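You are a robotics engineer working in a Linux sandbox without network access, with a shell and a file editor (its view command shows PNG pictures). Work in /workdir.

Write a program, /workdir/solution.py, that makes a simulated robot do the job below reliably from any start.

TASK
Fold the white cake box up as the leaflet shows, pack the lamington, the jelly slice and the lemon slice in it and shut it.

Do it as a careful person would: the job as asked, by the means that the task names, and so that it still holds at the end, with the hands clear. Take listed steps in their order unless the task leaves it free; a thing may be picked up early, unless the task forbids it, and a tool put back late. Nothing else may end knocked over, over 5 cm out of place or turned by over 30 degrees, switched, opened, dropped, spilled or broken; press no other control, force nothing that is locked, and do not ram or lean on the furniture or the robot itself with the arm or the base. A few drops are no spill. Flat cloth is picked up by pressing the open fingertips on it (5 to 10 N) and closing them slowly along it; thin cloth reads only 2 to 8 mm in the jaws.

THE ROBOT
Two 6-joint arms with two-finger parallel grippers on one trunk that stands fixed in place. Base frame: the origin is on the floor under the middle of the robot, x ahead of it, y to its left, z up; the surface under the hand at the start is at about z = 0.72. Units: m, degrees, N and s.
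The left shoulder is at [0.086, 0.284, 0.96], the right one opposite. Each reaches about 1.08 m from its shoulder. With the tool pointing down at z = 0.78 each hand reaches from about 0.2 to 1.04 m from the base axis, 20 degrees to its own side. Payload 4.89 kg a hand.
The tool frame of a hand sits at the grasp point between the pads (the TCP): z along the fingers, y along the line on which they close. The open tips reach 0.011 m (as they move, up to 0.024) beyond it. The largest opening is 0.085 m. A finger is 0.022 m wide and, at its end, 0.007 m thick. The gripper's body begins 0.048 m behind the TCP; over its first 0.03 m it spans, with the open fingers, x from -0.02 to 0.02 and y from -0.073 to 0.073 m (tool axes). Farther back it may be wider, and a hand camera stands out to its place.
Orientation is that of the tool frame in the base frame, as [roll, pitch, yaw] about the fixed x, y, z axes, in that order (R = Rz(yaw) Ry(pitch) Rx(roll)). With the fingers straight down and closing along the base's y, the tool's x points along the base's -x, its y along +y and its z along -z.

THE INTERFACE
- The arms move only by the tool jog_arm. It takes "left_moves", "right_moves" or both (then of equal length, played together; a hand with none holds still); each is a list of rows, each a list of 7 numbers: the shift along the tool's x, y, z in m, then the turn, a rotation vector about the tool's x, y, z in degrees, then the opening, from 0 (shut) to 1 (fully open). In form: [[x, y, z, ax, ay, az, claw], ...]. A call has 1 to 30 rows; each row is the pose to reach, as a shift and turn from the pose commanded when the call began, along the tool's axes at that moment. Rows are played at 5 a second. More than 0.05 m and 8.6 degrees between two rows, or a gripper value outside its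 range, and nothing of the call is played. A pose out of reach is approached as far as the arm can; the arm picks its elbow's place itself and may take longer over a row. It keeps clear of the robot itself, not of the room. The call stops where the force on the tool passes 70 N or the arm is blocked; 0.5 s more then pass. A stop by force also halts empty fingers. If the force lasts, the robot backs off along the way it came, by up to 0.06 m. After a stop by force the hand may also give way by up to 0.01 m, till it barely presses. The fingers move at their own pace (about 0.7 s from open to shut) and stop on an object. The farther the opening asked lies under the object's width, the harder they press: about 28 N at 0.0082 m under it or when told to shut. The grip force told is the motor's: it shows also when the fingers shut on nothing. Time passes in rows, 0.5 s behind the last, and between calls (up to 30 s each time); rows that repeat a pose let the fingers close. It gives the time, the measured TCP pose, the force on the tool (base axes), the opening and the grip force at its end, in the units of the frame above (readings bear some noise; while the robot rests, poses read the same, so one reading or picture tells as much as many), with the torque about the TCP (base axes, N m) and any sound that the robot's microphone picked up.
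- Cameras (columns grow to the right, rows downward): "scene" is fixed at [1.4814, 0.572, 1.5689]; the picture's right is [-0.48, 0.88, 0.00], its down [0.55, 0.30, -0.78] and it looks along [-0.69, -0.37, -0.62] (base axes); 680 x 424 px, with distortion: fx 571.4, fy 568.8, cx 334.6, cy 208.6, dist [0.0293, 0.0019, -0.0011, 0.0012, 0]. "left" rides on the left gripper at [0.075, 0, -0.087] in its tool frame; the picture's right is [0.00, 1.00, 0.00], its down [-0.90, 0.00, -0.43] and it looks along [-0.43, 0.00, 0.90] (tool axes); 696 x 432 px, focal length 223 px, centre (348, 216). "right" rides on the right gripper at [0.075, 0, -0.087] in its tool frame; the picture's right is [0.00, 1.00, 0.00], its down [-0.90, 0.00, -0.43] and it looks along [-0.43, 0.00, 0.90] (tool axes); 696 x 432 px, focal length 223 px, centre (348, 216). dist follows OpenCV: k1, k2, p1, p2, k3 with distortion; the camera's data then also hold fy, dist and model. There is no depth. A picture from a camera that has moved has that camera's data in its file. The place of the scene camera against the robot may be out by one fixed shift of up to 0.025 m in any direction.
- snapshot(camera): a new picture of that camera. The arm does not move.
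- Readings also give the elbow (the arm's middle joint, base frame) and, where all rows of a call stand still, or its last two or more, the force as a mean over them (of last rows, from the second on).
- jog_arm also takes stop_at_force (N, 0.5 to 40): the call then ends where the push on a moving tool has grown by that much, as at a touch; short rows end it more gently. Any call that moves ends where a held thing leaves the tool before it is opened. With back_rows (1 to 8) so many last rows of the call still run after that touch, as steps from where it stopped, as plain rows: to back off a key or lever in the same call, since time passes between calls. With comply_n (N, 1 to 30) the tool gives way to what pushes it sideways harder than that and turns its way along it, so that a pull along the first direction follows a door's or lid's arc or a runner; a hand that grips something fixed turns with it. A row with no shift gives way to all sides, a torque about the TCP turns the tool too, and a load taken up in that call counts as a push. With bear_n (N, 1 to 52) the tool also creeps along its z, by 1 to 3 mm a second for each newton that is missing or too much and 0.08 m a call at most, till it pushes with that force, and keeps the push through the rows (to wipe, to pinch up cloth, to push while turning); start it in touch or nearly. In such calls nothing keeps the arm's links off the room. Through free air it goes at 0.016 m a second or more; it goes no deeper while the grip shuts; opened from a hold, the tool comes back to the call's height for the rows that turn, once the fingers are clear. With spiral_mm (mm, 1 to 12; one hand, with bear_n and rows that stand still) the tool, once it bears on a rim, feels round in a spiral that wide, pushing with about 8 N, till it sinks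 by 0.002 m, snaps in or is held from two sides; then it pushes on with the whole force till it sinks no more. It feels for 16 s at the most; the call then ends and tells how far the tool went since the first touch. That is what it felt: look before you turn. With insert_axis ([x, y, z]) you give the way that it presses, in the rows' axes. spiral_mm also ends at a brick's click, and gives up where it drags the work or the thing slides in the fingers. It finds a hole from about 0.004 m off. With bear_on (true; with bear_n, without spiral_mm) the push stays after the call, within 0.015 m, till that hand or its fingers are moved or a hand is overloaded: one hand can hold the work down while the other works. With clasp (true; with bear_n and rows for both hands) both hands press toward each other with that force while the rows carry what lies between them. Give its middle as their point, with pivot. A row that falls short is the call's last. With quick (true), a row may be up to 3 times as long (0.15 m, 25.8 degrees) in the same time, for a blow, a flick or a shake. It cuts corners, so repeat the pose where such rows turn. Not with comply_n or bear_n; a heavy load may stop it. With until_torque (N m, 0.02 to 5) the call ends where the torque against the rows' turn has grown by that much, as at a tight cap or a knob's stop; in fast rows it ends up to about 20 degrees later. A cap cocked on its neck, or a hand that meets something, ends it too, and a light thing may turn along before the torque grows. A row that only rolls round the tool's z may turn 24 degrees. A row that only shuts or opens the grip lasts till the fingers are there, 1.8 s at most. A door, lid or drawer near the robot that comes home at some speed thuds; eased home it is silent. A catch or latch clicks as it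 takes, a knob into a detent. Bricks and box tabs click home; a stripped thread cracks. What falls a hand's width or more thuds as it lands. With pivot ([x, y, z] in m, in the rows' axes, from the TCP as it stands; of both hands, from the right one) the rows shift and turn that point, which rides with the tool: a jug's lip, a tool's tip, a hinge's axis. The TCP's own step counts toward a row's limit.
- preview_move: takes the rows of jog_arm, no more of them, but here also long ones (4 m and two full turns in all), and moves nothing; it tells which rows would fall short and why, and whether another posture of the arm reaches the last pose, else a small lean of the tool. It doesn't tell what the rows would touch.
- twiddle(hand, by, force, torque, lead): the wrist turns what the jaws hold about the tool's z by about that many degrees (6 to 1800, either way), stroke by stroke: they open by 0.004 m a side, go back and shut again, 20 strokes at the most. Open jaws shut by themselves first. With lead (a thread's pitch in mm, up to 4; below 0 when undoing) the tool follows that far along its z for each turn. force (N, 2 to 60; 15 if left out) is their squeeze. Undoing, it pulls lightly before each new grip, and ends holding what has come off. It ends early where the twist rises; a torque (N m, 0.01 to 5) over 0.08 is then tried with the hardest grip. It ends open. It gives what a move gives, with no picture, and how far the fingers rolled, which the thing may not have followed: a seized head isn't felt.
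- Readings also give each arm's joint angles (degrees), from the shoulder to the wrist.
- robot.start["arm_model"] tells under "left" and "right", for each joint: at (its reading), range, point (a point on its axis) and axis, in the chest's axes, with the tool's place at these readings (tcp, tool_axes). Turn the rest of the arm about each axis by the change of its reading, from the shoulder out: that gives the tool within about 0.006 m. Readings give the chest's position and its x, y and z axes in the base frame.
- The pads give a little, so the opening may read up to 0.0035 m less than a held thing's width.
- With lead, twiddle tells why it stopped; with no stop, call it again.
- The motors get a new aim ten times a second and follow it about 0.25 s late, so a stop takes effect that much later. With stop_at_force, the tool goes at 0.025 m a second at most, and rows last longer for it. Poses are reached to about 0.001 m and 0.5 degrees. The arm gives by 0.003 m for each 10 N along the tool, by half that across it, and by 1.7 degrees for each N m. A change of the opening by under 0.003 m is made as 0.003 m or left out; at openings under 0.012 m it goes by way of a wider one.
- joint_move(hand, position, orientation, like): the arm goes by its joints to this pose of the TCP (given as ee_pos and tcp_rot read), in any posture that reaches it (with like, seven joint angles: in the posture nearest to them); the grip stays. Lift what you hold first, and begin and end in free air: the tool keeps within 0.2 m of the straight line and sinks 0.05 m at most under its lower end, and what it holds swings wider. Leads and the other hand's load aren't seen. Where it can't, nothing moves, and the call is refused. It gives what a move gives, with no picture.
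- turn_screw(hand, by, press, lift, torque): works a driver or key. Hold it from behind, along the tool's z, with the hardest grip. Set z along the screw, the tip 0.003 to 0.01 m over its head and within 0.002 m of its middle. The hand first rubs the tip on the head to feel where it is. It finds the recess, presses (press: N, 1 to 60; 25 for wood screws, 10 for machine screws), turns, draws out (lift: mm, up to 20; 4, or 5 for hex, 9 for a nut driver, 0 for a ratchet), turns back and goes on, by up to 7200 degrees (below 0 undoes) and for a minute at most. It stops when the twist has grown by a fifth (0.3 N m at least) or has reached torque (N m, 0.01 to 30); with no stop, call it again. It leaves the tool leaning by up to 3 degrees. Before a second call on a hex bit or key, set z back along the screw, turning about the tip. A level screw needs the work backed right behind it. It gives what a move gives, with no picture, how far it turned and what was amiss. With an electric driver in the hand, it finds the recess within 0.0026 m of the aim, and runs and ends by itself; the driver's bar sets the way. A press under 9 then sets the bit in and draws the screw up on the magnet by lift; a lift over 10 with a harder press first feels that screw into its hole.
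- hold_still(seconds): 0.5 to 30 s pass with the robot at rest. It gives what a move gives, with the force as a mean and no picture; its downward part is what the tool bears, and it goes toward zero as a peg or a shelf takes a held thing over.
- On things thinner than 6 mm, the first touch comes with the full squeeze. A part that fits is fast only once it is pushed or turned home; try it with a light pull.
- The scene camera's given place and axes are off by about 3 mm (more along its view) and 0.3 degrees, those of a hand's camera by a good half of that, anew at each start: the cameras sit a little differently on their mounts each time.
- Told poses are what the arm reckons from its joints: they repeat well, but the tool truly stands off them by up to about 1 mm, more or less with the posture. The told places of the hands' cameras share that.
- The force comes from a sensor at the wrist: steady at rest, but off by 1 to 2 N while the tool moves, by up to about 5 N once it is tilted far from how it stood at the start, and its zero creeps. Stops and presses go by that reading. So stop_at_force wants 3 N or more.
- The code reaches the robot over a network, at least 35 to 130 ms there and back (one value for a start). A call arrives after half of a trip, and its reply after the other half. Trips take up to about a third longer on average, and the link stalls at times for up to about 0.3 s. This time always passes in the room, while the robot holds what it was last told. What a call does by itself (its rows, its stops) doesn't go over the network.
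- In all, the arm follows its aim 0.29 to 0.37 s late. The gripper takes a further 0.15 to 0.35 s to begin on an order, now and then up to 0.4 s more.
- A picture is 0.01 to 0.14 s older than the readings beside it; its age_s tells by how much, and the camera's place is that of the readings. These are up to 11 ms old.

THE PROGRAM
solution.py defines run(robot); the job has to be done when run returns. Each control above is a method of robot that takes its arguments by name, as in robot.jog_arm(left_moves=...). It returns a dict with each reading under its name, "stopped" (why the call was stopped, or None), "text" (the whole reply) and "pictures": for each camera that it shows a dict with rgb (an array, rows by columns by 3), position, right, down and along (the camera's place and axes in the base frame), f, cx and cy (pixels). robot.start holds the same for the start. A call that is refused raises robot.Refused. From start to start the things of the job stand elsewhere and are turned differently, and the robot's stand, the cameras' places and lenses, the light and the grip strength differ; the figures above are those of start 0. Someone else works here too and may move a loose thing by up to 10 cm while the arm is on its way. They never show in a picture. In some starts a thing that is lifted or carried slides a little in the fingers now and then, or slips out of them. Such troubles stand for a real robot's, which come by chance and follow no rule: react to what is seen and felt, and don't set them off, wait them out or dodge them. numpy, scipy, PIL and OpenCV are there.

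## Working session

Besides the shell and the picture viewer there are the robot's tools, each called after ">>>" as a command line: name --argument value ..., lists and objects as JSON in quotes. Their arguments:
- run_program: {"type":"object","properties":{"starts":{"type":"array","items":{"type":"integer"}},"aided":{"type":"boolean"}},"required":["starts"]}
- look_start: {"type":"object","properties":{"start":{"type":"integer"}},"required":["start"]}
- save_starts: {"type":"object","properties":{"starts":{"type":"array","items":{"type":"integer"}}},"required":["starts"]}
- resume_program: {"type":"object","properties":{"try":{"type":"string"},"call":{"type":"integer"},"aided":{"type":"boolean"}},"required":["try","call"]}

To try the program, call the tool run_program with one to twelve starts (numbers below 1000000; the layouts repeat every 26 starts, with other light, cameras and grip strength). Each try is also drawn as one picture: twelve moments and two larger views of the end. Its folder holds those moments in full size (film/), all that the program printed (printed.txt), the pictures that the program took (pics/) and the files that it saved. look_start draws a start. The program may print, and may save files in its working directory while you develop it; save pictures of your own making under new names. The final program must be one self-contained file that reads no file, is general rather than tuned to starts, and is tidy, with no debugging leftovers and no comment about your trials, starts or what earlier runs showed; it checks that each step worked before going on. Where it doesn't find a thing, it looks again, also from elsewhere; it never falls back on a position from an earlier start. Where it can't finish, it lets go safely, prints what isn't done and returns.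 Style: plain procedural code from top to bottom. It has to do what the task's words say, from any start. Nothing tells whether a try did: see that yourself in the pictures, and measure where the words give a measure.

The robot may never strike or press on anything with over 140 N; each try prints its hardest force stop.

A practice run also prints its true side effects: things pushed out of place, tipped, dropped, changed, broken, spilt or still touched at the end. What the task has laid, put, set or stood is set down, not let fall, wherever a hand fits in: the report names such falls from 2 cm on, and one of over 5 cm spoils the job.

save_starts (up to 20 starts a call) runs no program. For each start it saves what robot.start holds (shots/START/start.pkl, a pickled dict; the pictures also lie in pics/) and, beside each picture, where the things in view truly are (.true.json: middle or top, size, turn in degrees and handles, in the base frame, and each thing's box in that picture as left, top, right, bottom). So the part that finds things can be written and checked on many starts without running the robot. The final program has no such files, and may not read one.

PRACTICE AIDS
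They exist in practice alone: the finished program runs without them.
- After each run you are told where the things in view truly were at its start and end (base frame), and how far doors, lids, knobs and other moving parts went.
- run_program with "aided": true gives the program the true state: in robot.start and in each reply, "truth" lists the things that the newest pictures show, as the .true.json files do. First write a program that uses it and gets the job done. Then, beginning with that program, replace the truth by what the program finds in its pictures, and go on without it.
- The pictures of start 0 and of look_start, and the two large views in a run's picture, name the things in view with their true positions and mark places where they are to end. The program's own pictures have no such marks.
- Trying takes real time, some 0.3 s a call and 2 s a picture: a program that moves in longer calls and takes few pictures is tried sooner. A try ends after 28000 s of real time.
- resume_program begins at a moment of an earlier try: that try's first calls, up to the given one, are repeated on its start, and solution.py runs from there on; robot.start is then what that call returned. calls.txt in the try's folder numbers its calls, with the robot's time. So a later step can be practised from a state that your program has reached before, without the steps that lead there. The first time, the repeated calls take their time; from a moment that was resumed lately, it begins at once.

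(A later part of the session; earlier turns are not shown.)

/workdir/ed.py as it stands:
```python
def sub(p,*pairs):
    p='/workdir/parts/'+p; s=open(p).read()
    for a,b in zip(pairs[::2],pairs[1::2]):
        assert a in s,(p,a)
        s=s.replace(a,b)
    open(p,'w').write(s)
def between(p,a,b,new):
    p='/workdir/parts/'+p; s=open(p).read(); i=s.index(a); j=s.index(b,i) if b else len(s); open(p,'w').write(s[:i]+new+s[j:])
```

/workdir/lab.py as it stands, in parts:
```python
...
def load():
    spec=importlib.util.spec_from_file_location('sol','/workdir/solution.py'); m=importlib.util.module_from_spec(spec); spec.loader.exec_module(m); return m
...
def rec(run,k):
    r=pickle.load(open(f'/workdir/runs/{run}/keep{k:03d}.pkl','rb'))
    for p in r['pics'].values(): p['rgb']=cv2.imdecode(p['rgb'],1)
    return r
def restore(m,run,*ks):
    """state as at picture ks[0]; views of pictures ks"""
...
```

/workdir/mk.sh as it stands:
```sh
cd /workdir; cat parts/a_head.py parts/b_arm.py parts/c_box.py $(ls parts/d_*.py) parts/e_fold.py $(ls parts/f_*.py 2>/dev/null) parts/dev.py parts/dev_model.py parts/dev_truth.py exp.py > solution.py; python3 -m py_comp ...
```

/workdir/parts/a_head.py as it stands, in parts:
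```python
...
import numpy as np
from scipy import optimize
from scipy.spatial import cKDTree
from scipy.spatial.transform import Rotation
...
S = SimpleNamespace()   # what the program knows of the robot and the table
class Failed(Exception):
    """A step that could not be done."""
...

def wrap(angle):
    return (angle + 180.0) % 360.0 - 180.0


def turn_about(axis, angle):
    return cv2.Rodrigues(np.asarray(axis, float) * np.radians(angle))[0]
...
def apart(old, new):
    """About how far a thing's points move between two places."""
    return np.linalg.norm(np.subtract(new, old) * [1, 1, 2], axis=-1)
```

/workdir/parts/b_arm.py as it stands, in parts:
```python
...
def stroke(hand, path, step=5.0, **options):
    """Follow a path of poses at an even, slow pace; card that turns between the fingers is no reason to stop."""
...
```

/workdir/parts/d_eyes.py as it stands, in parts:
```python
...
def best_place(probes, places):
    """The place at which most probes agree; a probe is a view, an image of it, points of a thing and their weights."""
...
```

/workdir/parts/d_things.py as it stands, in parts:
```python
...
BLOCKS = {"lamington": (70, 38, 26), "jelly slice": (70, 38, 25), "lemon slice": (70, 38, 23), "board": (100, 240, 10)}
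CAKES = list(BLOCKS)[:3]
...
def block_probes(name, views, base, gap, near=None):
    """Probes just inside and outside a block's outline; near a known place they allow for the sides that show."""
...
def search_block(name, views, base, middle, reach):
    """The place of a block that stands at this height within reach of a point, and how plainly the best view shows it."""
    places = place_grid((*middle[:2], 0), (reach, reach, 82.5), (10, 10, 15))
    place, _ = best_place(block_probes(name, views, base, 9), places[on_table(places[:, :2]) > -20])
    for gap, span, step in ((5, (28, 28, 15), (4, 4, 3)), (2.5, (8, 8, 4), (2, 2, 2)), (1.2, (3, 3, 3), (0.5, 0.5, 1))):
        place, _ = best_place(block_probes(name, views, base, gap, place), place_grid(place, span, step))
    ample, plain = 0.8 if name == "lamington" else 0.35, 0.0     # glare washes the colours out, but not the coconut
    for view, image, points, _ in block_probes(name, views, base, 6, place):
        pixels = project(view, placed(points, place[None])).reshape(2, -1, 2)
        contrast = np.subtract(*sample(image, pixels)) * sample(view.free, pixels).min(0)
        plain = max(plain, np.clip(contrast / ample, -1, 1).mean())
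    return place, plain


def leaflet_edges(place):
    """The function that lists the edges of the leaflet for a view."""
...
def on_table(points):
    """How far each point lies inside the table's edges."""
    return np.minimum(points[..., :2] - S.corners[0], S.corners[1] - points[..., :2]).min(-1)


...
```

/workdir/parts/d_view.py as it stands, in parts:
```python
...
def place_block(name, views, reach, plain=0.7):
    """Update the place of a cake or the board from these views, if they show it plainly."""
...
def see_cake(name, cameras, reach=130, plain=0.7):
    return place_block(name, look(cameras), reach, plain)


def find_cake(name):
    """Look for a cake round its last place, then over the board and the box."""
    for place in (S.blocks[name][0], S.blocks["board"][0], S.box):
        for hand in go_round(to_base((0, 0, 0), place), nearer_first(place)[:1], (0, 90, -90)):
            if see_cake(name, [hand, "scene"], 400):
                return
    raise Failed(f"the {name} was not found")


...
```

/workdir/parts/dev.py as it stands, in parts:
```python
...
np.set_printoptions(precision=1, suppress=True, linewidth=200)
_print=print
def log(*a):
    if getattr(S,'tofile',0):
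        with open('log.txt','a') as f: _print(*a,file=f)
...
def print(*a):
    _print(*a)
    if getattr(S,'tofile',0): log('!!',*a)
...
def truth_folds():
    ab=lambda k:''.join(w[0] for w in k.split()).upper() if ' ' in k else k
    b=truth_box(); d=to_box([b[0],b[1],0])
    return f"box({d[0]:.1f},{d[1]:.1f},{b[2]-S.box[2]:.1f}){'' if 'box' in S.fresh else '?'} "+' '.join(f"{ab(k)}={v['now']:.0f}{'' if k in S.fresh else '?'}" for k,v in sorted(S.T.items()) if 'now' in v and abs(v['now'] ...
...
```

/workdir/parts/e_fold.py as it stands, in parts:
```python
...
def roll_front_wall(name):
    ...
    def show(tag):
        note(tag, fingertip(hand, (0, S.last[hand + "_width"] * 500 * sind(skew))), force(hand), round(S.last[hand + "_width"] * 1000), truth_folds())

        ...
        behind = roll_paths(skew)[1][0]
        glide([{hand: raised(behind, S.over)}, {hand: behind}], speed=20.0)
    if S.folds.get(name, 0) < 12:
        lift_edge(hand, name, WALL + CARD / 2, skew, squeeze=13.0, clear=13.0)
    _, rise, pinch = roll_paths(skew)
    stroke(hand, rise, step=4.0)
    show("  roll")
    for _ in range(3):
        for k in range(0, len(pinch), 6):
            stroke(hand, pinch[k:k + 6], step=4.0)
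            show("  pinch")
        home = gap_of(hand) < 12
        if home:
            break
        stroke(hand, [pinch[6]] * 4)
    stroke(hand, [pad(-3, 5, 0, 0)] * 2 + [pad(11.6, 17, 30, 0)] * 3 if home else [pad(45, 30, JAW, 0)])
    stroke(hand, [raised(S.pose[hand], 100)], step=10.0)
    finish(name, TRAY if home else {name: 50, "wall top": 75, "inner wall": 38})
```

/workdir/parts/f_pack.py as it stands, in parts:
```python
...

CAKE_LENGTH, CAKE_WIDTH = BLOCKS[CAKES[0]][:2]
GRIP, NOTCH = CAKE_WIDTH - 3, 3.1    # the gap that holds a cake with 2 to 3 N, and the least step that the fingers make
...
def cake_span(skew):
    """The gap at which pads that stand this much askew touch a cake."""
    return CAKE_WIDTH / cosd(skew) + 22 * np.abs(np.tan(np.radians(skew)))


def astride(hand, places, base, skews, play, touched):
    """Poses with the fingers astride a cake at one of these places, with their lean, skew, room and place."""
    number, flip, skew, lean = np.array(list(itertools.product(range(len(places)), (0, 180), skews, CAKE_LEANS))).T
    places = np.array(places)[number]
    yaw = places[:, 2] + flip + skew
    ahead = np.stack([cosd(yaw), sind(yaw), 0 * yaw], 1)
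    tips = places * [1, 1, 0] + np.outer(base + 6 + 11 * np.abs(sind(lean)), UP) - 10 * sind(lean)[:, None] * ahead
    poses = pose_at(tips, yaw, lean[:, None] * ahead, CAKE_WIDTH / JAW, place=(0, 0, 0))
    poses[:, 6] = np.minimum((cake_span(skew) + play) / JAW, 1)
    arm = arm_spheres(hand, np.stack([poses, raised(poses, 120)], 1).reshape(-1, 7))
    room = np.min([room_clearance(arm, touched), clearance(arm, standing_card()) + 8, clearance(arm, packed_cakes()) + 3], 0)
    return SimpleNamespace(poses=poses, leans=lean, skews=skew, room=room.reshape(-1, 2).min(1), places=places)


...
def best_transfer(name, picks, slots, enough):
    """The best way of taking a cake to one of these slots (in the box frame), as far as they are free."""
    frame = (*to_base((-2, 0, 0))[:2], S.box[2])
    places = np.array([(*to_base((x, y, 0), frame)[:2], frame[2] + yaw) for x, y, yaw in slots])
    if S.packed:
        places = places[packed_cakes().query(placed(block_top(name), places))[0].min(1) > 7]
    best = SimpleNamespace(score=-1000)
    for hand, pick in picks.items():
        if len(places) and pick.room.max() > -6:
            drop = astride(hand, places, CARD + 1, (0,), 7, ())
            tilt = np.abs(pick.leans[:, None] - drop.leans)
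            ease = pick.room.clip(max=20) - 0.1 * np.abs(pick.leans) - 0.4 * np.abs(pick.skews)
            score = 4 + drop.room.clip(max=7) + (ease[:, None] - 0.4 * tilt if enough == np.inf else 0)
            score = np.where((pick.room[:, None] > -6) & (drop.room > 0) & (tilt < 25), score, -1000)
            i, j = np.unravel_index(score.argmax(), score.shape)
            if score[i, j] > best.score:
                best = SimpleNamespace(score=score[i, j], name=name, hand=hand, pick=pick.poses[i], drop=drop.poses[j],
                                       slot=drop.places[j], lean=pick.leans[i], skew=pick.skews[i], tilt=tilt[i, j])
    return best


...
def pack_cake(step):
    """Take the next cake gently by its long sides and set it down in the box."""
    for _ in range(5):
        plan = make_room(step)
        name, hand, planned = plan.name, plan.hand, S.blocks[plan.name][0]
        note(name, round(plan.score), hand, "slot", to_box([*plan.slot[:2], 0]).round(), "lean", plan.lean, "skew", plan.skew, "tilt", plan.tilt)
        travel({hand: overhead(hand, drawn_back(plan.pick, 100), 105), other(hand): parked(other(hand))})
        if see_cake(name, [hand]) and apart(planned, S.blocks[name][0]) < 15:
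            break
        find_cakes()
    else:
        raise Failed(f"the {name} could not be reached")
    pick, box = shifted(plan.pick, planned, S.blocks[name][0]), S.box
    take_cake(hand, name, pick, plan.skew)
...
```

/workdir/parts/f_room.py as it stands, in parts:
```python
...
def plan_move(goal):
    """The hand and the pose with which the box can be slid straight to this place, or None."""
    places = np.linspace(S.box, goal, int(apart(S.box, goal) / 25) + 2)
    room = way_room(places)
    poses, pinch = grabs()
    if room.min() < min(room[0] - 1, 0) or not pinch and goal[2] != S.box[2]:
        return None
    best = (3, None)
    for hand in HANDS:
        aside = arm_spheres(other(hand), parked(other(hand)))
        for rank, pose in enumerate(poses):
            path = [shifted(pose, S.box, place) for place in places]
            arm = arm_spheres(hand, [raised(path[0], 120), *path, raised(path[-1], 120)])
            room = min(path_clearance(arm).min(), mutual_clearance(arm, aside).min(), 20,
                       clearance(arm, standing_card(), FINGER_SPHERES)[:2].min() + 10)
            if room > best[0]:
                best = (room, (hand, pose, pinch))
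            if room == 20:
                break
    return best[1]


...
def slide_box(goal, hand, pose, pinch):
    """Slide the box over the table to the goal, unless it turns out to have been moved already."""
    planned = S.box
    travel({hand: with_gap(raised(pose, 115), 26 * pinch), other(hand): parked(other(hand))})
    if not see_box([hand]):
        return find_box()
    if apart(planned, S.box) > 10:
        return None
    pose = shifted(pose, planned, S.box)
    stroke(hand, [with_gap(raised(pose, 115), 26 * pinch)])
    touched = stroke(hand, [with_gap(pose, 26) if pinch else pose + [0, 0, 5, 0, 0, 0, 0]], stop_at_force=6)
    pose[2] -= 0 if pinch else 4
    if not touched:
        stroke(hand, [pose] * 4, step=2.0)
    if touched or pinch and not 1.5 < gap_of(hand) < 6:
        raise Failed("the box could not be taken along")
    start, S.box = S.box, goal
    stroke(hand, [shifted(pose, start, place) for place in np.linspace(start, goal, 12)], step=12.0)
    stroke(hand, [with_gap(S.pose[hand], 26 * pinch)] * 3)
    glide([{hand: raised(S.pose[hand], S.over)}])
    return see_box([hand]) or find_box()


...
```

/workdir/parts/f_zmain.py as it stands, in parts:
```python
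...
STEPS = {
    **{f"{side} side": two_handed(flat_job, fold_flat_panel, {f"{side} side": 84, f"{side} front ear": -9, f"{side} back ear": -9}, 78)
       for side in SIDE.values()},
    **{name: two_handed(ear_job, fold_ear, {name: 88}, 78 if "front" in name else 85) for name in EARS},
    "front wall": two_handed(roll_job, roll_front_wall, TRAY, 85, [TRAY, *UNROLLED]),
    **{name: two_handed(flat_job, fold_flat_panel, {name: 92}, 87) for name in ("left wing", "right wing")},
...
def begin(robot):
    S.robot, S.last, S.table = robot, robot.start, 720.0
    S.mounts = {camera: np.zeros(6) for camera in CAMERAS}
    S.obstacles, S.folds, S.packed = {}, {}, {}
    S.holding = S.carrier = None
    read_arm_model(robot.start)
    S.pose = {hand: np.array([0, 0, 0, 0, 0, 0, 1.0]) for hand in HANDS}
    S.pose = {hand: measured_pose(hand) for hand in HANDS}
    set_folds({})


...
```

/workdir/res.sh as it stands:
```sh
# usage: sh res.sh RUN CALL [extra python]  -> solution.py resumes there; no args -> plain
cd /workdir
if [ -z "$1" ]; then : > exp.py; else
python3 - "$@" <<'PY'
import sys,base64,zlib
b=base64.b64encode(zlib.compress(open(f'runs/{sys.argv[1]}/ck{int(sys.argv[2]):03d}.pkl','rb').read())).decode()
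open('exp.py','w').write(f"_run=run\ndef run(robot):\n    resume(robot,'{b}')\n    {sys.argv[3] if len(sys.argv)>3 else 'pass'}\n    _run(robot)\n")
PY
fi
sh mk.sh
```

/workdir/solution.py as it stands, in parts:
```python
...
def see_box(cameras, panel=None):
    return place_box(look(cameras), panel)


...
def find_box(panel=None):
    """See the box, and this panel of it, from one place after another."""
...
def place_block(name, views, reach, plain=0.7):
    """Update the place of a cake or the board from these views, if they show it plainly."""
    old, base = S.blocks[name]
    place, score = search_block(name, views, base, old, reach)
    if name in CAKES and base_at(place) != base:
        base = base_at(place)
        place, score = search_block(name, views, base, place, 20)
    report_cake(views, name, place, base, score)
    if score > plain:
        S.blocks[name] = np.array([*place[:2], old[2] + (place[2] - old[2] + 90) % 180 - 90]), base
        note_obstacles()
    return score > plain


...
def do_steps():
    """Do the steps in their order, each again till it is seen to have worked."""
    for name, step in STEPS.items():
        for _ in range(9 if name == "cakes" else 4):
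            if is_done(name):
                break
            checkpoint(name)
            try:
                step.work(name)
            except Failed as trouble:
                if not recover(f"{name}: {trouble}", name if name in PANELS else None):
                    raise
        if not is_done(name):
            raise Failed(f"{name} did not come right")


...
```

```bash
cd /workdir && python3 - <<'EOF'
from ed import *
sub('d_things.py','''    place, _ = best_place(block_probes(name, views, base, 9), places[on_table(places[:, :2]) > -20])
''','''    inside = on_table(places[:, :2])
    place, _ = best_place(block_probes(name, views, base, 9), places[inside >= min(inside.max(), 25)])
''')
sub('d_things.py','''    return place, plain


def leaflet_edges''','''    return place, plain if on_table(place[:2]) > 15 else 0.0


def leaflet_edges''')
sub('d_view.py','''    """Look for a cake round its last place, then over the board and the box."""''','''    """Look for a cake all over the table: from near its last place, then from over the board and the box."""''')
sub('d_view.py','''see_cake(name, [hand, "scene"], 400)''','''see_cake(name, [hand, "scene"], 1000, 0.8)''')
EOF
sh res.sh; sed -n '/^def restore/,$p' lab.py; cat > tmp/fc.py <<'EOF'
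import sys; sys.path.insert(0,'/workdir')
import lab,pickle,numpy as np,cv2,time
m=lab.load(); S=m.S
for run,name,ks in (('046_start60','jelly slice',range(84,101,2)),('046_start48','jelly slice',range(86,103,2)),('046_start55','lemon slice',range(103,112,2))):
    print(run)
    for k in ks:
        V=[lab.restore(m,run,k-1)[0],lab.restore(m,run,k)[0]]; S.tofile=0; t=time.time()
        S.T=lab.rec(run,k)['T']; S.last={'time_s':0}
        ok=m.place_block(name,V,1000,0.8)
    print(time.time()-t)
EOF
python3 tmp/fc.py | cut -c1-140
```

```text
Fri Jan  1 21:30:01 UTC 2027
def restore(m,run,*ks):
    """state as at picture ks[0]; views of pictures ks"""
    S=m.S; R=[rec(run,k) for k in ks]; vars(S).update(R[0]['state']); S.T=R[-1]['T']; S.last={'time_s':R[0]['time']}; S.kept=ks[-1]
    S.fresh={m.short(t['name']) for r in R for T in r['truth'].values() for t in T}; S.obstacles={}
    if hasattr(S,'blocks'): m.note_obstacles()
    pics={c:p for r in R for c,p in r['pics'].items()}
    class Rb:
        def snapshot(s,camera): return {'pictures':pics}
    S.robot=Rb()
    return m.look(list(pics))
def true_state(m):
    S=m.S; S.box=m.truth_box(); S.folds={k:v['now'] for k,v in S.T.items() if 'now' in v and k in m.PANELS}
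046_start60
0   see#84 jelly slice [946.  245.4  44.5] base 10 score 1.00 err [-1.  -1.4 -0.5] z [0.73, 0.755] tilt 0
0   see#86 jelly slice [945.  245.9  42.5] base 10 score 1.00 err [-0.  -1.9  1.5] z [0.73, 0.755] tilt 0
0   see#88 jelly slice [946.  244.9  44.5] base 10 score 1.00 err [-1.  -0.9 -0.5] z [0.73, 0.755] tilt 0
0   see#90 jelly slice [945.  245.9  44.5] base 10 score 1.00 err [-0.  -1.9 -0.5] z [0.73, 0.755] tilt 0
0   see#92 jelly slice [945.  245.4  44.5] base 10 score 1.00 err [-0.  -1.4 -0.5] z [0.73, 0.755] tilt 0
0   see#94 jelly slice [944.5 244.4  44.5] base 10 score 1.00 err [ 0.5 -0.4 -0.5] z [0.73, 0.755] tilt 0
0   see#96 jelly slice [946.  245.4  44.5] base 10 score 1.00 err [-1.  -1.4 -0.5] z [0.73, 0.755] tilt 0
0   see#98 jelly slice [945.  245.9  43.5] base 10 score 1.00 err [-0.  -1.9  0.5] z [0.73, 0.755] tilt 0
0   see#100 jelly slice [946.  245.4  44.5] base 10 score 1.00 err [-1.  -1.4 -0.5] z [0.73, 0.755] tilt 0
0.40600037574768066
046_start48
0   see#86 jelly slice [ 971.6 -252.3  -60.5] base 10 score 1.00 err [1.4 0.3 1.5] z [0.73, 0.755] tilt 0
0   see#88 jelly slice [ 971.6 -252.3  -60.5] base 10 score 1.00 err [1.4 0.3 1.5] z [0.73, 0.755] tilt 0
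0   see#90 jelly slice [ 972.6 -251.8  -59.5] base 10 score 1.00 err [ 0.4 -0.2  0.5] z [0.73, 0.755] tilt 0
0   see#92 jelly slice [ 972.1 -251.8  -58.5] base 10 score 1.00 err [ 0.9 -0.2 -0.5] z [0.73, 0.755] tilt 0
0   see#94 jelly slice [ 973.1 -251.8  -58.5] base 10 score 1.00 err [-0.1 -0.2 -0.5] z [0.73, 0.755] tilt 0
0   see#96 jelly slice [ 973.1 -251.3  -58.5] base 10 score 1.00 err [-0.1 -0.7 -0.5] z [0.73, 0.755] tilt 0
0   see#98 jelly slice [ 971.6 -252.3  -60.5] base 10 score 1.00 err [1.4 0.3 1.5] z [0.73, 0.755] tilt 0
0   see#100 jelly slice [ 971.6 -252.3  -60.5] base 10 score 1.00 err [1.4 0.3 1.5] z [0.73, 0.755] tilt 0
0   see#102 jelly slice [ 972.6 -251.8  -58.5] base 10 score 1.00 err [ 0.4 -0.2 -0.5] z [0.73, 0.755] tilt 0
0.3970458507537842
046_start55
0   see#103 lemon slice [1040.6   53.6  -28.5] base 10 score 1.00 err [ 1.4 -0.6 -2.5] z [0.73, 0.753] tilt 0
0   see#105 lemon slice [1041.1   56.6  -32.5] base 10 score 1.00 err [ 0.9 -3.6  1.5] z [0.73, 0.753] tilt 0
0   see#107 lemon slice [1041.1   52.1  -31.5] base 10 score 1.00 err [0.9 0.9 0.5] z [0.73, 0.753] tilt 0
0   see#109 lemon slice [1044.1   54.6  -31.5] base 10 score 1.00 err [-2.1 -1.6  0.5] z [0.73, 0.753] tilt 0
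0   see#111 lemon slice [1044.1   54.6  -31.5] base 10 score 1.00 err [-2.1 -1.6  0.5] z [0.73, 0.753] tilt 0
0.4035985469818115
```

```bash
cd /workdir
grep CHECKPOINT runs/046_start57/log.txt | tail -4; ck=$(grep "CHECKPOINT lid" runs/046_start57/log.txt | awk '{print $NF}'); sh res.sh 046_start57 $ck; cat >> exp.py <<'EOF'
_stroke=stroke; _n={}
_shut=shut_lid
def shut2(name):
    _n['try']=_n.get('try',0)+1; _n['k']=0; _shut(name)
STEPS['lid'].work=shut2
_note=note
def note(*a):
    _note(*a)
    if a[0]=='  over' and _n['try']==1: raise Failed('injected after over')
    if a[0]=='  tuck' and _n['try']==2: raise Failed('injected after tuck')
EOF
sh mk.sh; echo $ck
```

```text
765 CHECKPOINT cakes 348
836 CHECKPOINT cakes 383
906 CHECKPOINT cakes 426
950 CHECKPOINT lid 452
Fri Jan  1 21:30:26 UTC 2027
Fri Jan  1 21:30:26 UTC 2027
452
```

>>> resume_program --try "046_start57" --call 452 --aided true

```text
start 57: the program ran to its end; ended at 1086 s after 63 calls; force stops 0; side effects: none; picture: runs/047_start57/film.png
truly, at the start (base frame, m): white cake box middle [0.617, 0.148, 0.721], turned 105.0 degrees; lamington middle [0.927, 0.099, 0.743], turned 177.0 degrees; white cake box inside top [0.616, 0.148, 0.723], turned 105.0 degrees; jelly slice middle [0.917, 0.025, 0.742], turned 170.0 degrees; lemon slice middle [0.908, -0.05, 0.742], turned 175.0 degrees; white cake box right side middle [0.59, 0.253, 0.721], turned to -0.0 degrees (shut 90.0, open 0.0); white cake box right back ear middle [0.481, 0.224, 0.721], turned to 0.0 degrees (shut 90.0, open 0.0); white cake box back wall middle [0.508, 0.12, 0.721], turned to -0.0 degrees (shut 90.0, open 0.0); cake box leaflet middle [0.696, -0.281, 0.853], turned -179.0 degrees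; white cake box right front ear middle [0.699, 0.281, 0.721], turned to -0.0 degrees (shut 90.0, open 0.0); white cake box right lid wing middle [0.375, 0.186, 0.721], turned to 0.0 degrees (shut 90.0, open 0.0); white cake box front wall middle [0.727, 0.177, 0.721], turned to -0.0 degrees (shut 90.0, open 0.0); white cake box lid middle [0.403, 0.092, 0.721], turned to 0.0 degrees (shut 90.0, open 0.0); white cake box wall top middle [0.756, 0.185, 0.721], turned to -0.0 degrees (shut 90.0, open 0.0); white cake box left side middle [0.645, 0.044, 0.721], turned to -0.0 degrees (shut 90.0, open 0.0); white cake box left back ear middle [0.536, 0.015, 0.721], turned to 0.0 degrees (shut 90.0, open 0.0)
truly, at the end (base frame, m): white cake box middle [0.623, 0.154, 0.721], turned 104.0 degrees; cake box leaflet middle [0.696, -0.281, 0.853], turned -179.0 degrees; white cake box right lid wing middle [0.601, 0.227, 0.752], turned to 92.1 degrees (shut 90.0, open 0.0); white cake box right side middle [0.604, 0.233, 0.748], turned to 89.5 degrees (shut 90.0, open 0.0); white cake box right back ear middle [0.53, 0.185, 0.748], turned to 89.5 degrees (shut 90.0, open 0.0); white cake box lid middle [0.616, 0.152, 0.773], turned to 93.6 degrees (shut 90.0, open 0.0); white cake box back wall middle [0.538, 0.134, 0.748], turned to 87.7 degrees (shut 90.0, open 0.0); white cake box right front ear middle [0.692, 0.224, 0.748], turned to 89.6 degrees (shut 90.0, open 0.0); white cake box wall top middle [0.704, 0.174, 0.774], turned to 92.0 degrees (shut 90.0, open 0.0); white cake box lid flap middle [0.697, 0.172, 0.749], turned to 85.1 degrees (shut 90.0, open 0.0); white cake box inner wall middle [0.701, 0.173, 0.748], turned to 88.2 degrees (shut 90.0, open 0.0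); white cake box front wall middle [0.708, 0.174, 0.748], turned to 89.5 degrees (shut 90.0, open 0.0); white cake box left back ear middle [0.554, 0.084, 0.748], turned to 89.6 degrees (shut 90.0, open 0.0); white cake box left lid wing middle [0.637, 0.079, 0.752], turned to 91.4 degrees (shut 90.0, open 0.0); white cake box left side middle [0.642, 0.075, 0.748], turned to 89.5 degrees (shut 90.0, open 0.0)
truly, parts that move: white cake box right side turns from 90 (shut) to 0 (open) degrees: -0 at the start, -0 to 146.3 on the way, 89.5 at the end; white cake box right back ear turns from 90 (shut) to 0 (open) degrees: 0 at the start, -27.9 to 158.1 on the way, 89.5 at the end; white cake box back wall turns from 90 (shut) to 0 (open) degrees: -0 at the start, -0.1 to 87.7 on the way, 87.7 at the end; white cake box right front ear turns from 90 (shut) to 0 (open) degrees: -0 at the start, -27.9 to 149.9 on the way, 89.6 at the end; white cake box right lid wing turns from 90 (shut) to 0 (open) degrees: 0 at the start, 0 to 159 on the way, 92.1 at the end; white cake box front wall turns from 90 (shut) to 0 (open) degrees: -0 at the start, -0 to 90.5 on the way, 89.5 at the end; white cake box lid turns from 90 (shut) to 0 (open) degrees: 0 at the start, -0.6 to 93.7 on the way, 93.6 at the end; white cake box wall top turns from 90 (shut) to 0 (open) degrees: -0 at the start, -0 to 149.3 on the way, 92 at the end
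lid: injected after over
lid: injected after tuck
The box is folded, packed and shut.
```

```bash
cd /workdir; cat > exp.py <<'EOF'
def do_steps():
    for d in ((-50,60,0),(70,-50,0)):
        goal=S.box+d; move=plan_move(goal); note('move',move)
        slide_box(goal,*move); note('now',S.box,goal,truth_folds()); print('now',S.box,goal,truth_folds())
EOF
sh mk.sh
```

```text
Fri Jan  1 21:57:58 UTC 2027
```

>>> run_program --starts '[5]' --aided true

```text
start 5: the program ran to its end; ended at 102 s after 48 calls; force stops 0; side effects: none; picture: runs/048_start5/film.png
truly, at the start (base frame, m): white cake box middle [0.617, 0.148, 0.721], turned 105.0 degrees; lamington middle [0.927, 0.099, 0.743], turned 177.0 degrees; white cake box inside top [0.616, 0.148, 0.723], turned 105.0 degrees; jelly slice middle [0.917, 0.025, 0.742], turned 170.0 degrees; lemon slice middle [0.908, -0.05, 0.742], turned 175.0 degrees; cake box leaflet middle [0.696, -0.281, 0.853], turned -179.0 degrees; white cake box left back ear middle [0.536, 0.015, 0.721], turned to 0.0 degrees (shut 90.0, open 0.0); white cake box right front ear middle [0.699, 0.281, 0.721], turned to -0.0 degrees (shut 90.0, open 0.0); white cake box left side middle [0.645, 0.044, 0.721], turned to -0.0 degrees (shut 90.0, open 0.0); white cake box left lid wing middle [0.425, -0.003, 0.721], turned to 0.0 degrees (shut 90.0, open 0.0); white cake box right side middle [0.59, 0.253, 0.721], turned to -0.0 degrees (shut 90.0, open 0.0); white cake box left front ear middle [0.754, 0.072, 0.721], turned to -0.0 degrees (shut 90.0, open 0.0); white cake box back wall middle [0.508, 0.12, 0.721], turned to -0.0 degrees (shut 90.0, open 0.0); white cake box wall top middle [0.756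, 0.185, 0.721], turned to -0.0 degrees (shut 90.0, open 0.0); white cake box front wall middle [0.727, 0.177, 0.721], turned to -0.0 degrees (shut 90.0, open 0.0); white cake box inner wall middle [0.784, 0.192, 0.721], turned to -0.0 degrees (shut 90.0, open 0.0)
truly, at the end (base frame, m): white cake box middle [0.636, 0.157, 0.722], turned 104.0 degrees; lamington middle [0.927, 0.099, 0.743], turned 177.0 degrees; white cake box inside top [0.634, 0.156, 0.723], turned 104.0 degrees; jelly slice middle [0.917, 0.025, 0.742], turned 170.0 degrees; lemon slice middle [0.908, -0.05, 0.742], turned 175.0 degrees; cake box leaflet middle [0.696, -0.281, 0.853], turned -179.0 degrees; white cake box right back ear middle [0.501, 0.234, 0.722], turned to 0.0 degrees (shut 90.0, open 0.0); white cake box right side middle [0.61, 0.262, 0.722], turned to 0.0 degrees (shut 90.0, open 0.0); white cake box right lid wing middle [0.394, 0.197, 0.722], turned to 0.0 degrees (shut 90.0, open 0.0); white cake box back wall middle [0.526, 0.129, 0.722], turned to 0.0 degrees (shut 90.0, open 0.0); white cake box right front ear middle [0.719, 0.289, 0.722], turned to 0.0 degrees (shut 90.0, open 0.0); white cake box lid middle [0.421, 0.103, 0.722], turned to -0.0 degrees (shut 90.0, open 0.0); white cake box front wall middle [0.746, 0.184, 0.722], turned to 0.0 degrees (shut 90.0, open 0.0); white cake box wall top middle [0.775, 0.191, 0.722], turned to -0.0 degrees (shut 90.0, open 0.0); white cake box left back ear middle [0.553, 0.025, 0.722], turned to 0.1 degrees (shut 90.0, open 0.0)
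truly, parts that move: white cake box left back ear turns from 90 (shut) to 0 (open) degrees: 0 at the start, 0 to 0.1 on the way, 0.1 at the end; white cake box right front ear turns from 90 (shut) to 0 (open) degrees: -0 at the start, -0 to -0 on the way, 0 at the end; white cake box left side turns from 90 (shut) to 0 (open) degrees: -0 at the start, -0 to -0 on the way, 0 at the end; white cake box left lid wing turns from 90 (shut) to 0 (open) degrees: 0 at the start, 0 to 0 on the way, 0 at the end; white cake box right side turns from 90 (shut) to 0 (open) degrees: -0 at the start, -0 to -0 on the way, 0 at the end; white cake box left front ear turns from 90 (shut) to 0 (open) degrees: -0 at the start, -0 to -0 on the way, 0 at the end; white cake box back wall turns from 90 (shut) to 0 (open) degrees: -0 at the start, -0 to -0 on the way, 0 at the end; white cake box wall top turns from 90 (shut) to 0 (open) degrees: -0 at the start, -0 to -0 on the way, -0 at the end
now [570.2 198.4  15. ] [566.3 208.7  14.6] box(6.3,-0.5,0.2) 
now [636.3 157.1  14. ] [640.2 148.4  15. ] box(-0.4,-0.0,0.1) 
The box is folded, packed and shut.
```

```bash
cd /workdir; tail -12 runs/048_start5/log.txt | cut -c1-200; k=$(grep "see#" runs/048_start5/log.txt | tail -3 | head -1 | sed 's/.*see#\([0-9]*\).*/\1/'); cat tmp/v.py; python3 tmp/v.py 048_start5 $k
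```

```text
58   see#15 r   1.00/139 err(2.0,-0.4,-0.1) 
62 move ('left', array([577.6, 138.5, 747. ,  14.6,   0. ,   0. ,   0. ]), False)
68   see#17 l   1.00/65 err(0.6,-0.5,-0.1) 
82   see#18 l   1.00/68 err(6.3,-0.5,0.2) 
82 now [570.2 198.4  15. ] [566.3 208.7  14.6] box(6.3,-0.5,0.2) 
!! now [570.2 198.4  15. ] [566.3 208.7  14.6] box(6.3,-0.5,0.2) 
82 move ('left', array([531.6, 188.1, 747. ,  15. ,   0. ,   0. ,   0. ]), False)
83   see#19 l   1.00/64 err(4.4,-0.5,0.0) 
96   see#20 l   1.00/64 err(-0.4,-0.0,0.1) 
96 now [636.3 157.1  14. ] [640.2 148.4  15. ] box(-0.4,-0.0,0.1) 
!! now [636.3 157.1  14. ] [640.2 148.4  15. ] box(-0.4,-0.0,0.1) 
!! The box is folded, packed and shut.
import sys; sys.path.insert(0,'/workdir'); import lab,numpy as np
m=lab.load(); S=m.S; run=sys.argv[1]; ims=[]
for k in sys.argv[2:]:
    V=lab.restore(m,run,int(k))
    if 'box' in S.T: lab.true_state(m)
    f=m.fit_edges(V,lambda v:m.box_edges(S.box,S.folds),[0.],[1.],(5,))[1]; o=f[0].offsets[f[0].shows]
    print(k,V[0].camera,m.share_found(f),'offsets',np.nanpercentile(o,[10,50,90]),'nan',np.isnan(o).sum(),{c:v.round(2) for c,v in S.mounts.items() if c==V[0].camera})
    ims.append(lab.draw(m,V[0],f[0]))
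lab.sheet(ims,2)
18 left (np.float64(1.0), np.int64(66)) offsets [-1.1 -0.1  0.3] nan 0 {'left': array([-0.1, -1.5,  4.2, -0. ,  0.2, -0.1])}
```

View /workdir/tmp/m.png

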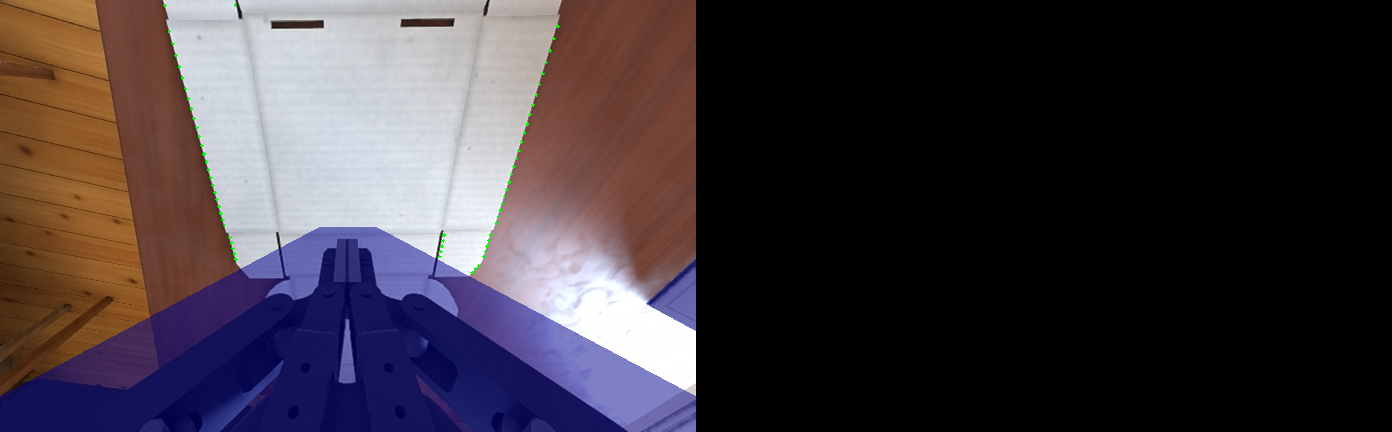

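```bash
cd /workdir && python3 - <<'EOF'
from ed import *
sub('f_room.py','''    if not see_box([hand]):
        return find_box()
    if apart(planned, S.box) > 10:
        return None
''','''    if not see_box([hand]):
        find_box()
        return
    if apart(planned, S.box) > 10:
        return
''')
sub('f_room.py','''    return see_box([hand]) or find_box()
''','''    if not (pinch and see_box([hand])):
        find_box()
''')
EOF
cat > final.py <<'EOF'
# builds the tidy solution.py from parts/ (drops the dev calls)
import ast,glob,re,sys
files=['parts/a_head.py','parts/b_arm.py','parts/c_box.py',*sorted(glob.glob('parts/d_*.py')),'parts/e_fold.py',*sorted(glob.glob('parts/f_*.py'))]
src=''.join(open(f).read() for f in files); lines=src.split('\n'); drop=set()
DEV={'note','trace','report','report_cake','checkpoint','show'}
def dev(n):
    if isinstance(n,ast.Expr) and isinstance(n.value,ast.Call) and getattr(n.value.func,'id','') in DEV: return True
    if isinstance(n,ast.FunctionDef) and n.name in DEV: return True
    return isinstance(n,ast.If) and not n.orelse and all(map(dev,n.body))
for n in ast.walk(ast.parse(src)):
    if dev(n): drop|=set(range(n.lineno-1,n.end_lineno+(1 if isinstance(n,ast.FunctionDef) else 0)))
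out='\n'.join(l for i,l in enumerate(lines) if i not in drop).replace('from scipy import optimize\n','')
open(sys.argv[1] if len(sys.argv)>1 else 'solution.py','w').write(out); compile(out,'x','exec'); print(len(out.split('\n')),'lines')
EOF
python3 final.py tmp/final.py; python3 -m pyflakes tmp/final.py 2>&1 | head; awk 'length>140' tmp/final.py | wc -l;  sed -n 140,290p parts/d_eyes.py
```

```text
1996 lines
python3.13: No module named pyflakes
5
    rows = np.arange(len(pixels))[:, None]
    around = peak[:, None] + np.arange(-4, 5)
    fall = np.maximum(light[rows, around - 1] - light[rows, around + 1], 0) ** 2 + 1e-6
    offsets = (fall * ticks[around]).sum(1) / fall.sum(1) - BLOOM
    return np.where(seen & (drop[rows[:, 0], peak - 2] > 0.15), offsets, np.nan), seen


# ---------------------------------------------------------------- seeing the box

def outline_points(outline, pitch):
    """Points along an outline, each with the direction of its edge and the outward one."""
    outline = np.array(outline, float)
    turn = np.sign(cv2.contourArea(outline.astype(np.float32), oriented=True))
    rows = []
    for a, b in zip(outline, np.roll(outline, -1, 0)):
        length = np.linalg.norm(b - a)
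        count, (x, y) = int(length / pitch), (b - a) / length
        rows += [[(*(a + (b - a) * (k + 1) / (count + 1)), 0), (x, y, 0), (turn * y, -turn * x, 0)] for k in range(count)]
    return np.array(rows)


def blank_chart():
    """The flat blank at a pixel per mm, each panel with its number, and the edge points of each panel."""
    chart = np.full((700, 700), -1, np.int32)
    for number, (_, _, _, outline) in enumerate(PANELS.values()):
        cv2.fillPoly(chart, [np.round(16 * (np.array(outline) + 350)).astype(np.int32)], number, shift=4)
    edges = {}
    for name, (_, _, _, outline) in PANELS.items():
        rows = outline_points(outline, 7.0)
        beyond = np.round(rows[:, 0] + 1.4 * rows[:, 2] + 350).astype(int)
        edges[name] = rows, chart[beyond[:, 1], beyond[:, 0]] >= 0
    return chart, edges


CHART, PANEL_EDGES = blank_chart()
EDGE_CREASE = np.concatenate([crease for _, crease in PANEL_EDGES.values()])
EDGE_OF_LID = np.concatenate([np.full(len(rows), name == "lid") for name, (rows, _) in PANEL_EDGES.items()])


def first_card(frames, position, points):
    """How far the first card lies along the lines from a place through points, as a share of their length."""
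    nearest = np.full(len(points), np.inf)
    for number, (turn, shift) in enumerate(frames):
        origin, rays = (position - shift) @ turn, (points - position) @ turn
        for depth in (0, CARD):
            share = (depth - origin[2]) / np.where(np.abs(rays[:, 2]) < 1e-6, 1e-6, rays[:, 2])
            spot = np.clip(np.round(origin[:2] + share[:, None] * rays[:, :2] + 350), 0, 699).astype(int)
            nearest = np.where((share > 0) & (CHART[spot[:, 1], spot[:, 0]] == number), np.minimum(nearest, share), nearest)
    return nearest


def box_edges(place, folds):
    """The function that lists the edges of the box's white faces for a view."""
    frames = [(turn_about(UP, place[2]) @ turn, to_base(shift, place)) for turn, shift in (panel_frame(name, folds) for name in PANELS)]
    rows = np.concatenate([PANEL_EDGES[name][0] @ turn.T for name, (turn, _) in zip(PANELS, frames)])
    counts = [len(PANEL_EDGES[name][0]) for name in PANELS]
    normal = np.repeat([turn[:, 2] for turn, _ in frames], counts, 0)
    middle = rows[:, 0] + np.repeat([shift for _, shift in frames], counts, 0) + normal * CARD / 2

    def edges(view, test):
        position = eye(view)[0]
        distance = np.linalg.norm(position - middle, axis=1, keepdims=True)
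        sight = (position - middle) / distance
        facing = (sight * normal).sum(1, keepdims=True)
        across = np.cross(rows[:, 1], sight)
        across *= np.sign((across * rows[:, 2]).sum(1, keepdims=True)) / np.linalg.norm(across, axis=1, keepdims=True)
        points = middle + CARD / 2 * np.where(EDGE_CREASE[:, None], across, normal * np.sign(facing))
        if not test:
            return points, None, None
        pixel = distance / view.focal[0]
        open_view = first_card(frames, position, points - 1.5 * across) > 1 - 5 / np.maximum(np.abs(facing[:, 0]), 0.3) / distance[:, 0]
        behind = first_card(frames, position, points + (1 + 1.5 * pixel) * across)
        rim = ~EDGE_CREASE & (CARD * (sight * rows[:, 2]).sum(1) > 0.9 * pixel[:, 0]) & (behind > 1 - 1 / distance[:, 0])
        if folds.get("lid", 0) > 70:        # the dark gap round a shut lid shows better than the rims beside it
            rim = EDGE_OF_LID & ((sight * rows[:, 2]).sum(1) < 0.3)
        return points, np.stack([rows[:, 1], across], 1), open_view & (np.abs(facing[:, 0]) > 0.12) & (np.isinf(behind) | rim)
    return edges


def box_probes(views, gap):
    """Probes for the box as it is thought to stand: card just inside its outline, none just outside."""
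    edges, probes = box_edges(S.box, S.folds), []
    for view in views:
        points, outward, shows = edges(view, True)
        points, across = points[shows][::3], outward[shows][::3, 1]
        probes.append((view, view.white, to_box(np.vstack([points - gap * across, points + gap * across])), np.repeat([1, -1], len(points))))
    return probes


def blank_probes(views, gap):
    """Probes for the flat blank, this far inside and outside its outline."""
    rows = np.concatenate([rows for rows, _ in PANEL_EDGES.values()])[~EDGE_CREASE][::4]
    points = np.vstack([rows[:, 0] - gap * rows[:, 2], rows[:, 0] + gap * rows[:, 2]]) + CARD * UP
    on_card = CHART[(points[:, 1] + 350).astype(int), (points[:, 0] + 350).astype(int).clip(0)] >= 0
    return [(view, view.white, points, np.where(on_card, 1 / on_card.mean(), -1 / (1 - on_card.mean()))) for view in views]


def search_blank(views):
    """The place of the flat blank, anywhere before the robot; end for end it looks much alike, so both ways are tried."""
    place, _ = best_place(blank_probes(views, 18), place_grid((675, 0, 0), (400, 475, 176), (25, 25, 8)))
    turned = (*to_base((NOSE_X - FLAP + HALF_X + WALL + TOP + INNER, 0, 0), place)[:2], place[2] + 180)
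    places = np.vstack([place_grid(middle, (40, 40, 8), (5, 5, 1)) for middle in (place, turned)])
    return best_place(blank_probes(views, 8), places)[0]


def swinging(panel):
    """Which edge points move when this panel is folded."""
    before, after = (np.concatenate([on_panel(name, rows[:, 0, :2], {**S.folds, panel: fold}) for name, (rows, _) in PANEL_EDGES.items()])
                     for fold in (0, 10))
    return np.linalg.norm(after - before, axis=1) > 3


def share_found(found, meant=True):
    """Of the edge points that should show, or some of them: the share that was found, and their number."""
    shows = sum(np.sum(f.shows & meant) for f in found)
    return sum(np.sum(f.hit & meant) for f in found) / max(shows, 1), shows


def calibrate(views):
    """Fit the flat blank's place and the mounts of the cameras to pictures from many sides."""
    def shape(values):
        S.box, S.mounts = values[:3], dict(zip(CAMERAS, values[3:].reshape(3, 6)))
        return box_edges(S.box, S.folds)

    spread = [30, 30, 10] + [1.5, 1.5, 2, 0.15, 0.15, 0.15] * 2 + [15, 15, 15, 0.3, 0.3, 0.3]
    return fit_edges(views, shape, [*S.box] + [0] * 18, spread, (16, 10, 6, 4, 4))[1]


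def fit_box(views, searches):
    """Fit the box's place and the folds of the panels that stand free."""
    names = [name for name, fold in S.folds.items() if abs(fold) > 2 and not (name in TRAY and is_done("front wall"))]

    def shape(values):
        S.box = values[:3]
        S.folds.update(zip(names, values[3:]))
        return box_edges(S.box, S.folds)

    return fit_edges(views, shape, [*S.box, *(S.folds[name] for name in names)], [3, 3, 1] + [3] * len(names), searches)[1]


def support(views, change):
    """How well the pictures agree with the box after this change of its folds."""
    edges, total = box_edges(S.box, {**S.folds, **change}), 0.0
    for view in views:
        points, outward, shows = edges(view, True)
        pixels = project(view, points)
        offsets, seen = find_edges(view, pixels, edge_normals(view, points, outward, pixels), 4, shows)
        total += np.nansum(np.maximum(1 - (offsets / 3.5) ** 2, 0)) - 0.4 * seen.sum()
    return total
```

```bash
cd /workdir && python3 - <<'EOF'
from ed import *
sub('e_fold.py','''        for k in range(0, len(pinch), 6):
            stroke(hand, pinch[k:k + 6], step=4.0)
            show("  pinch")
''','''        for k in range(0, len(pinch), 6):       # in short runs, so that the fingers keep pace with the wrist
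            stroke(hand, pinch[k:k + 6], step=4.0)
            show("  pinch")
''')
sub('f_zmain.py','''    S.obstacles, S.folds, S.packed = {}, {}, {}
''','''    S.obstacles, S.folds, S.packed = {}, {}, {}
    S.corners = np.array([[0, -1000], [1500, 1000]])
''')
EOF
python3 final.py tmp/final.py; cat > tmp/lint.py <<'EOF'
import ast,sys,builtins,symtable
src=open(sys.argv[1]).read(); t=ast.parse(src)
loads={n.id for n in ast.walk(t) if isinstance(n,ast.Name) and isinstance(n.ctx,ast.Load)}
top=set()
for n in t.body:
    if isinstance(n,(ast.FunctionDef,ast.ClassDef)): top.add(n.name)
    elif isinstance(n,(ast.Import,ast.ImportFrom)): top|={a.asname or a.name for a in n.names}
    else: top|={x.id for x in ast.walk(n) if isinstance(x,ast.Name) and isinstance(x.ctx,ast.Store)}
print('unused top',top-loads)
for f in ast.walk(t):
    if isinstance(f,ast.FunctionDef):
        st={x.id for x in ast.walk(f) if isinstance(x,ast.Name) and isinstance(x.ctx,ast.Store)}|{a.arg for a in f.args.args}
        ld={x.id for x in ast.walk(f) if isinstance(x,ast.Name) and isinstance(x.ctx,ast.Load)}
        if st-ld-{'_'}: print('unused in',f.name,st-ld-{'_'})
        sh=st&top-{'_'}
        if sh: print('shadows in',f.name,sh)
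def walk(s):
    for y in s.get_symbols():
        if y.is_global() and y.is_referenced() and y.get_name() not in top and not hasattr(builtins,y.get_name()): print('undefined',y.get_name(),s.get_name())
    for c in s.get_children(): walk(c)
walk(symtable.symtable(src,'x','exec'))
attrs=lambda c:{n.attr for n in ast.walk(t) if isinstance(n,ast.Attribute) and isinstance(n.ctx,c) and getattr(n.value,'id','')=='S'}
print('S only stored',attrs(ast.Store)-attrs(ast.Load),'only loaded',attrs(ast.Load)-attrs(ast.Store))
kw={k.arg for n in ast.walk(t) if isinstance(n,ast.Call) and getattr(n.func,'id','')=='SimpleNamespace' for k in n.keywords}
print('unused fields',kw-{n.attr for n in ast.walk(t) if isinstance(n,ast.Attribute) and isinstance(n.ctx,ast.Load)})
EOF
python3 tmp/lint.py tmp/final.py; awk 'length>135 {print FILENAME":"FNR": "length}' tmp/final.py
```

```text
1997 lines
unused top {'run', 'CAKE_LENGTH', '_', 'wrap'}
shadows in arm_spheres {'b', 'a'}
shadows in room_clearance {'name'}
shadows in filled {'a', 'b', 'rows'}
shadows in play {'rows'}
shadows in glide {'rows'}
shadows in stroke {'rows'}
shadows in parked {'side'}
shadows in routes {'b', 'a'}
shadows in blank_panels {'sx', 'sy'}
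shadows in panel_frame {'name', 'crease'}
shadows in on_panel {'name'}
shadows in panel_grid {'name', 'b', 'a'}
shadows in standing_card {'name'}
shadows in set_folds {'name'}
shadows in robot_mask {'top'}
shadows in find_edges {'rows'}
shadows in outline_points {'a', 'b', 'rows'}
shadows in blank_chart {'name', 'rows'}
shadows in box_edges {'name', 'rows'}
shadows in blank_probes {'rows'}
shadows in swinging {'name', 'rows'}
shadows in fit_box {'name'}
shadows in likeness {'name'}
shadows in block_probes {'name', 'rows', 'inner'}
shadows in search_block {'name'}
shadows in leaflet_edges {'b', 'a'}
shadows in block_top {'name'}
shadows in note_obstacles {'name', 'b', 'a'}
shadows in survey {'name', 'side'}
shadows in place_block {'name'}
shadows in see_cake {'name'}
shadows in find_cake {'name'}
shadows in find_cakes {'name'}
shadows in presses {'rows'}
shadows in gaps {'b', 'a'}
shadows in set_up {'name'}
shadows in finish {'name'}
shadows in further {'name'}
shadows in pad_poses {'name', 'crease'}
shadows in lift_edge {'name', 'a'}
shadows in bend_paths {'name', 'a'}
shadows in flat_job {'name'}
shadows in fold_flat_panel {'name'}
shadows in ear_paths {'a', 'sx', 'name', 'sy'}
shadows in ear_job {'sx', 'name', 'sy'}
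shadows in fold_ear {'name'}
shadows in on_inner_wall {'wall', 'inner', 'top'}
shadows in roll_paths {'wall', 'crease'}
unused in roll_job {'name'}
shadows in roll_job {'name'}
shadows in roll_front_wall {'name', 'crease'}
shadows in flap_grip {'lid', 'wall'}
shadows in raising_paths {'lid', 'wall'}
shadows in raising_job {'name'}
shadows in raise_back_wall {'name'}
shadows in on_lid {'lid', 'wall'}
shadows in shutting_paths {'lid', 'wall'}
unused in shutting_job {'name'}
shadows in shutting_job {'lid', 'name', 'rows', 'sy'}
shadows in shut_lid {'name'}
shadows in astride {'play'}
shadows in packed_cakes {'name'}
shadows in best_transfer {'name'}
shadows in packing_plan {'name'}
shadows in take_cake {'name'}
shadows in count_as_packed {'name'}
shadows in pack_cake {'name'}
shadows in grabs {'name', 'side', 'crease'}
shadows in way_room {'name'}
unused in plan_move {'rank'}
shadows in steps_with_room {'name'}
shadows in better_place {'name'}
shadows in make_room {'name'}
shadows in is_done {'name'}
shadows in do_steps {'name'}
shadows in run {'name'}
S only stored set() only loaded set()
unused fields {'tilt'}
tmp/final.py:644: 141
tmp/final.py:732: 136
tmp/final.py:749: 136
tmp/final.py:764: 141
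tmp/final.py:786: 138
tmp/final.py:871: 143
tmp/final.py:1057: 140
tmp/final.py:1212: 139
tmp/final.py:1239: 137
tmp/final.py:1433: 139
tmp/final.py:1462: 139
tmp/final.py:1561: 141
tmp/final.py:1662: 144
```

```bash
cd /workdir && python3 - <<'EOF'
from ed import *
sub('a_head.py','''def wrap(angle):
    return (angle + 180.0) % 360.0 - 180.0


''','')
sub('dev.py','_print=print\n','_print=print\ndef wrap(a): return (a+180.)%360.-180.\n')
sub('f_pack.py','CAKE_LENGTH, CAKE_WIDTH = BLOCKS[CAKES[0]][:2]','CAKE_WIDTH = BLOCKS[CAKES[0]][1]')
sub('f_pack.py','def astride(hand, places, base, skews, play, touched):','def astride(hand, places, base, skews, slack, touched):')
sub('f_pack.py','(cake_span(skew) + play)','(cake_span(skew) + slack)')
sub('f_pack.py',', skew=pick.skews[i], tilt=tilt[i, j])',', skew=pick.skews[i])')
sub('f_pack.py',', "tilt", plan.tilt)',')')
sub('f_room.py','for rank, pose in enumerate(poses):','for pose in poses:')
EOF
python3 final.py tmp/final.py; python3 tmp/lint.py tmp/final.py | grep -v shadows; awk 'length>135 {print FNR": "$0}' tmp/final.py
```

```text
1993 lines
unused top {'_', 'run'}
unused in roll_job {'name'}
unused in shutting_job {'name'}
S only stored set() only loaded set()
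unused fields set()
640:             found.append(SimpleNamespace(pixels=pixels, normals=normals, offsets=offsets, slack=slack, shows=seen, hit=np.isfinite(offsets)))
728:     frames = [(turn_about(UP, place[2]) @ turn, to_base(shift, place)) for turn, shift in (panel_frame(name, folds) for name in PANELS)]
745:         open_view = first_card(frames, position, points - 1.5 * across) > 1 - 5 / np.maximum(np.abs(facing[:, 0]), 0.3) / distance[:, 0]
760:         probes.append((view, view.white, to_box(np.vstack([points - gap * across, points + gap * across])), np.repeat([1, -1], len(points))))
782:     before, after = (np.concatenate([on_panel(name, rows[:, 0, :2], {**S.folds, panel: fold}) for name, (rows, _) in PANEL_EDGES.items()])
867:         probes.append((view, likeness(name, view), np.vstack([inner - gap * out, rim + gap * out]), np.repeat([1, -1], len(edge)) / len(edge)))
1053:     scores = np.array([support(views, outcome) + 2.5 * (step.need <= outcome[panel] < step.after[panel] + 13) for outcome in step.outcomes])
1208:             and free({worker: raised(last, 100), holder: hold + [0, 0, 30, 0, 0, 0, 0]}, {**above, worker: overhead(worker, last, S.over)})
1235:                     best = SimpleNamespace(score=score.max(), worker=worker, holder=other(worker), style=style, start=path[0], hold=hold)
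1429: TRAY = {"front wall": 90, "wall top": 84, "inner wall": 96, "left side": 90, "right side": 90, "left front ear": 90, "right front ear": 90}
1458:              ((20, 42), (12, 42), (6, 41), (6, 35), (6, 29), (6.3, 25), (6.8, 21), (7.4, 17), (8, 13), (8.6, 9), (9, 0)) for _ in range(3)]
1557:     over += [pad(*on_lid(90, lid, 30), 80, lean) for lid, lean in ((6, 10), (15, 8), (25, 8), (35, 8), (46, 10), (57, 12)) if lid > bent + 5]
1658:         layout = [best_transfer(name, picks[name], [(*(turn_about(UP, turn) @ [x, y, 0])[:2], yaw + turn) for x, y, yaw in SLOTS[name]], enough)
```

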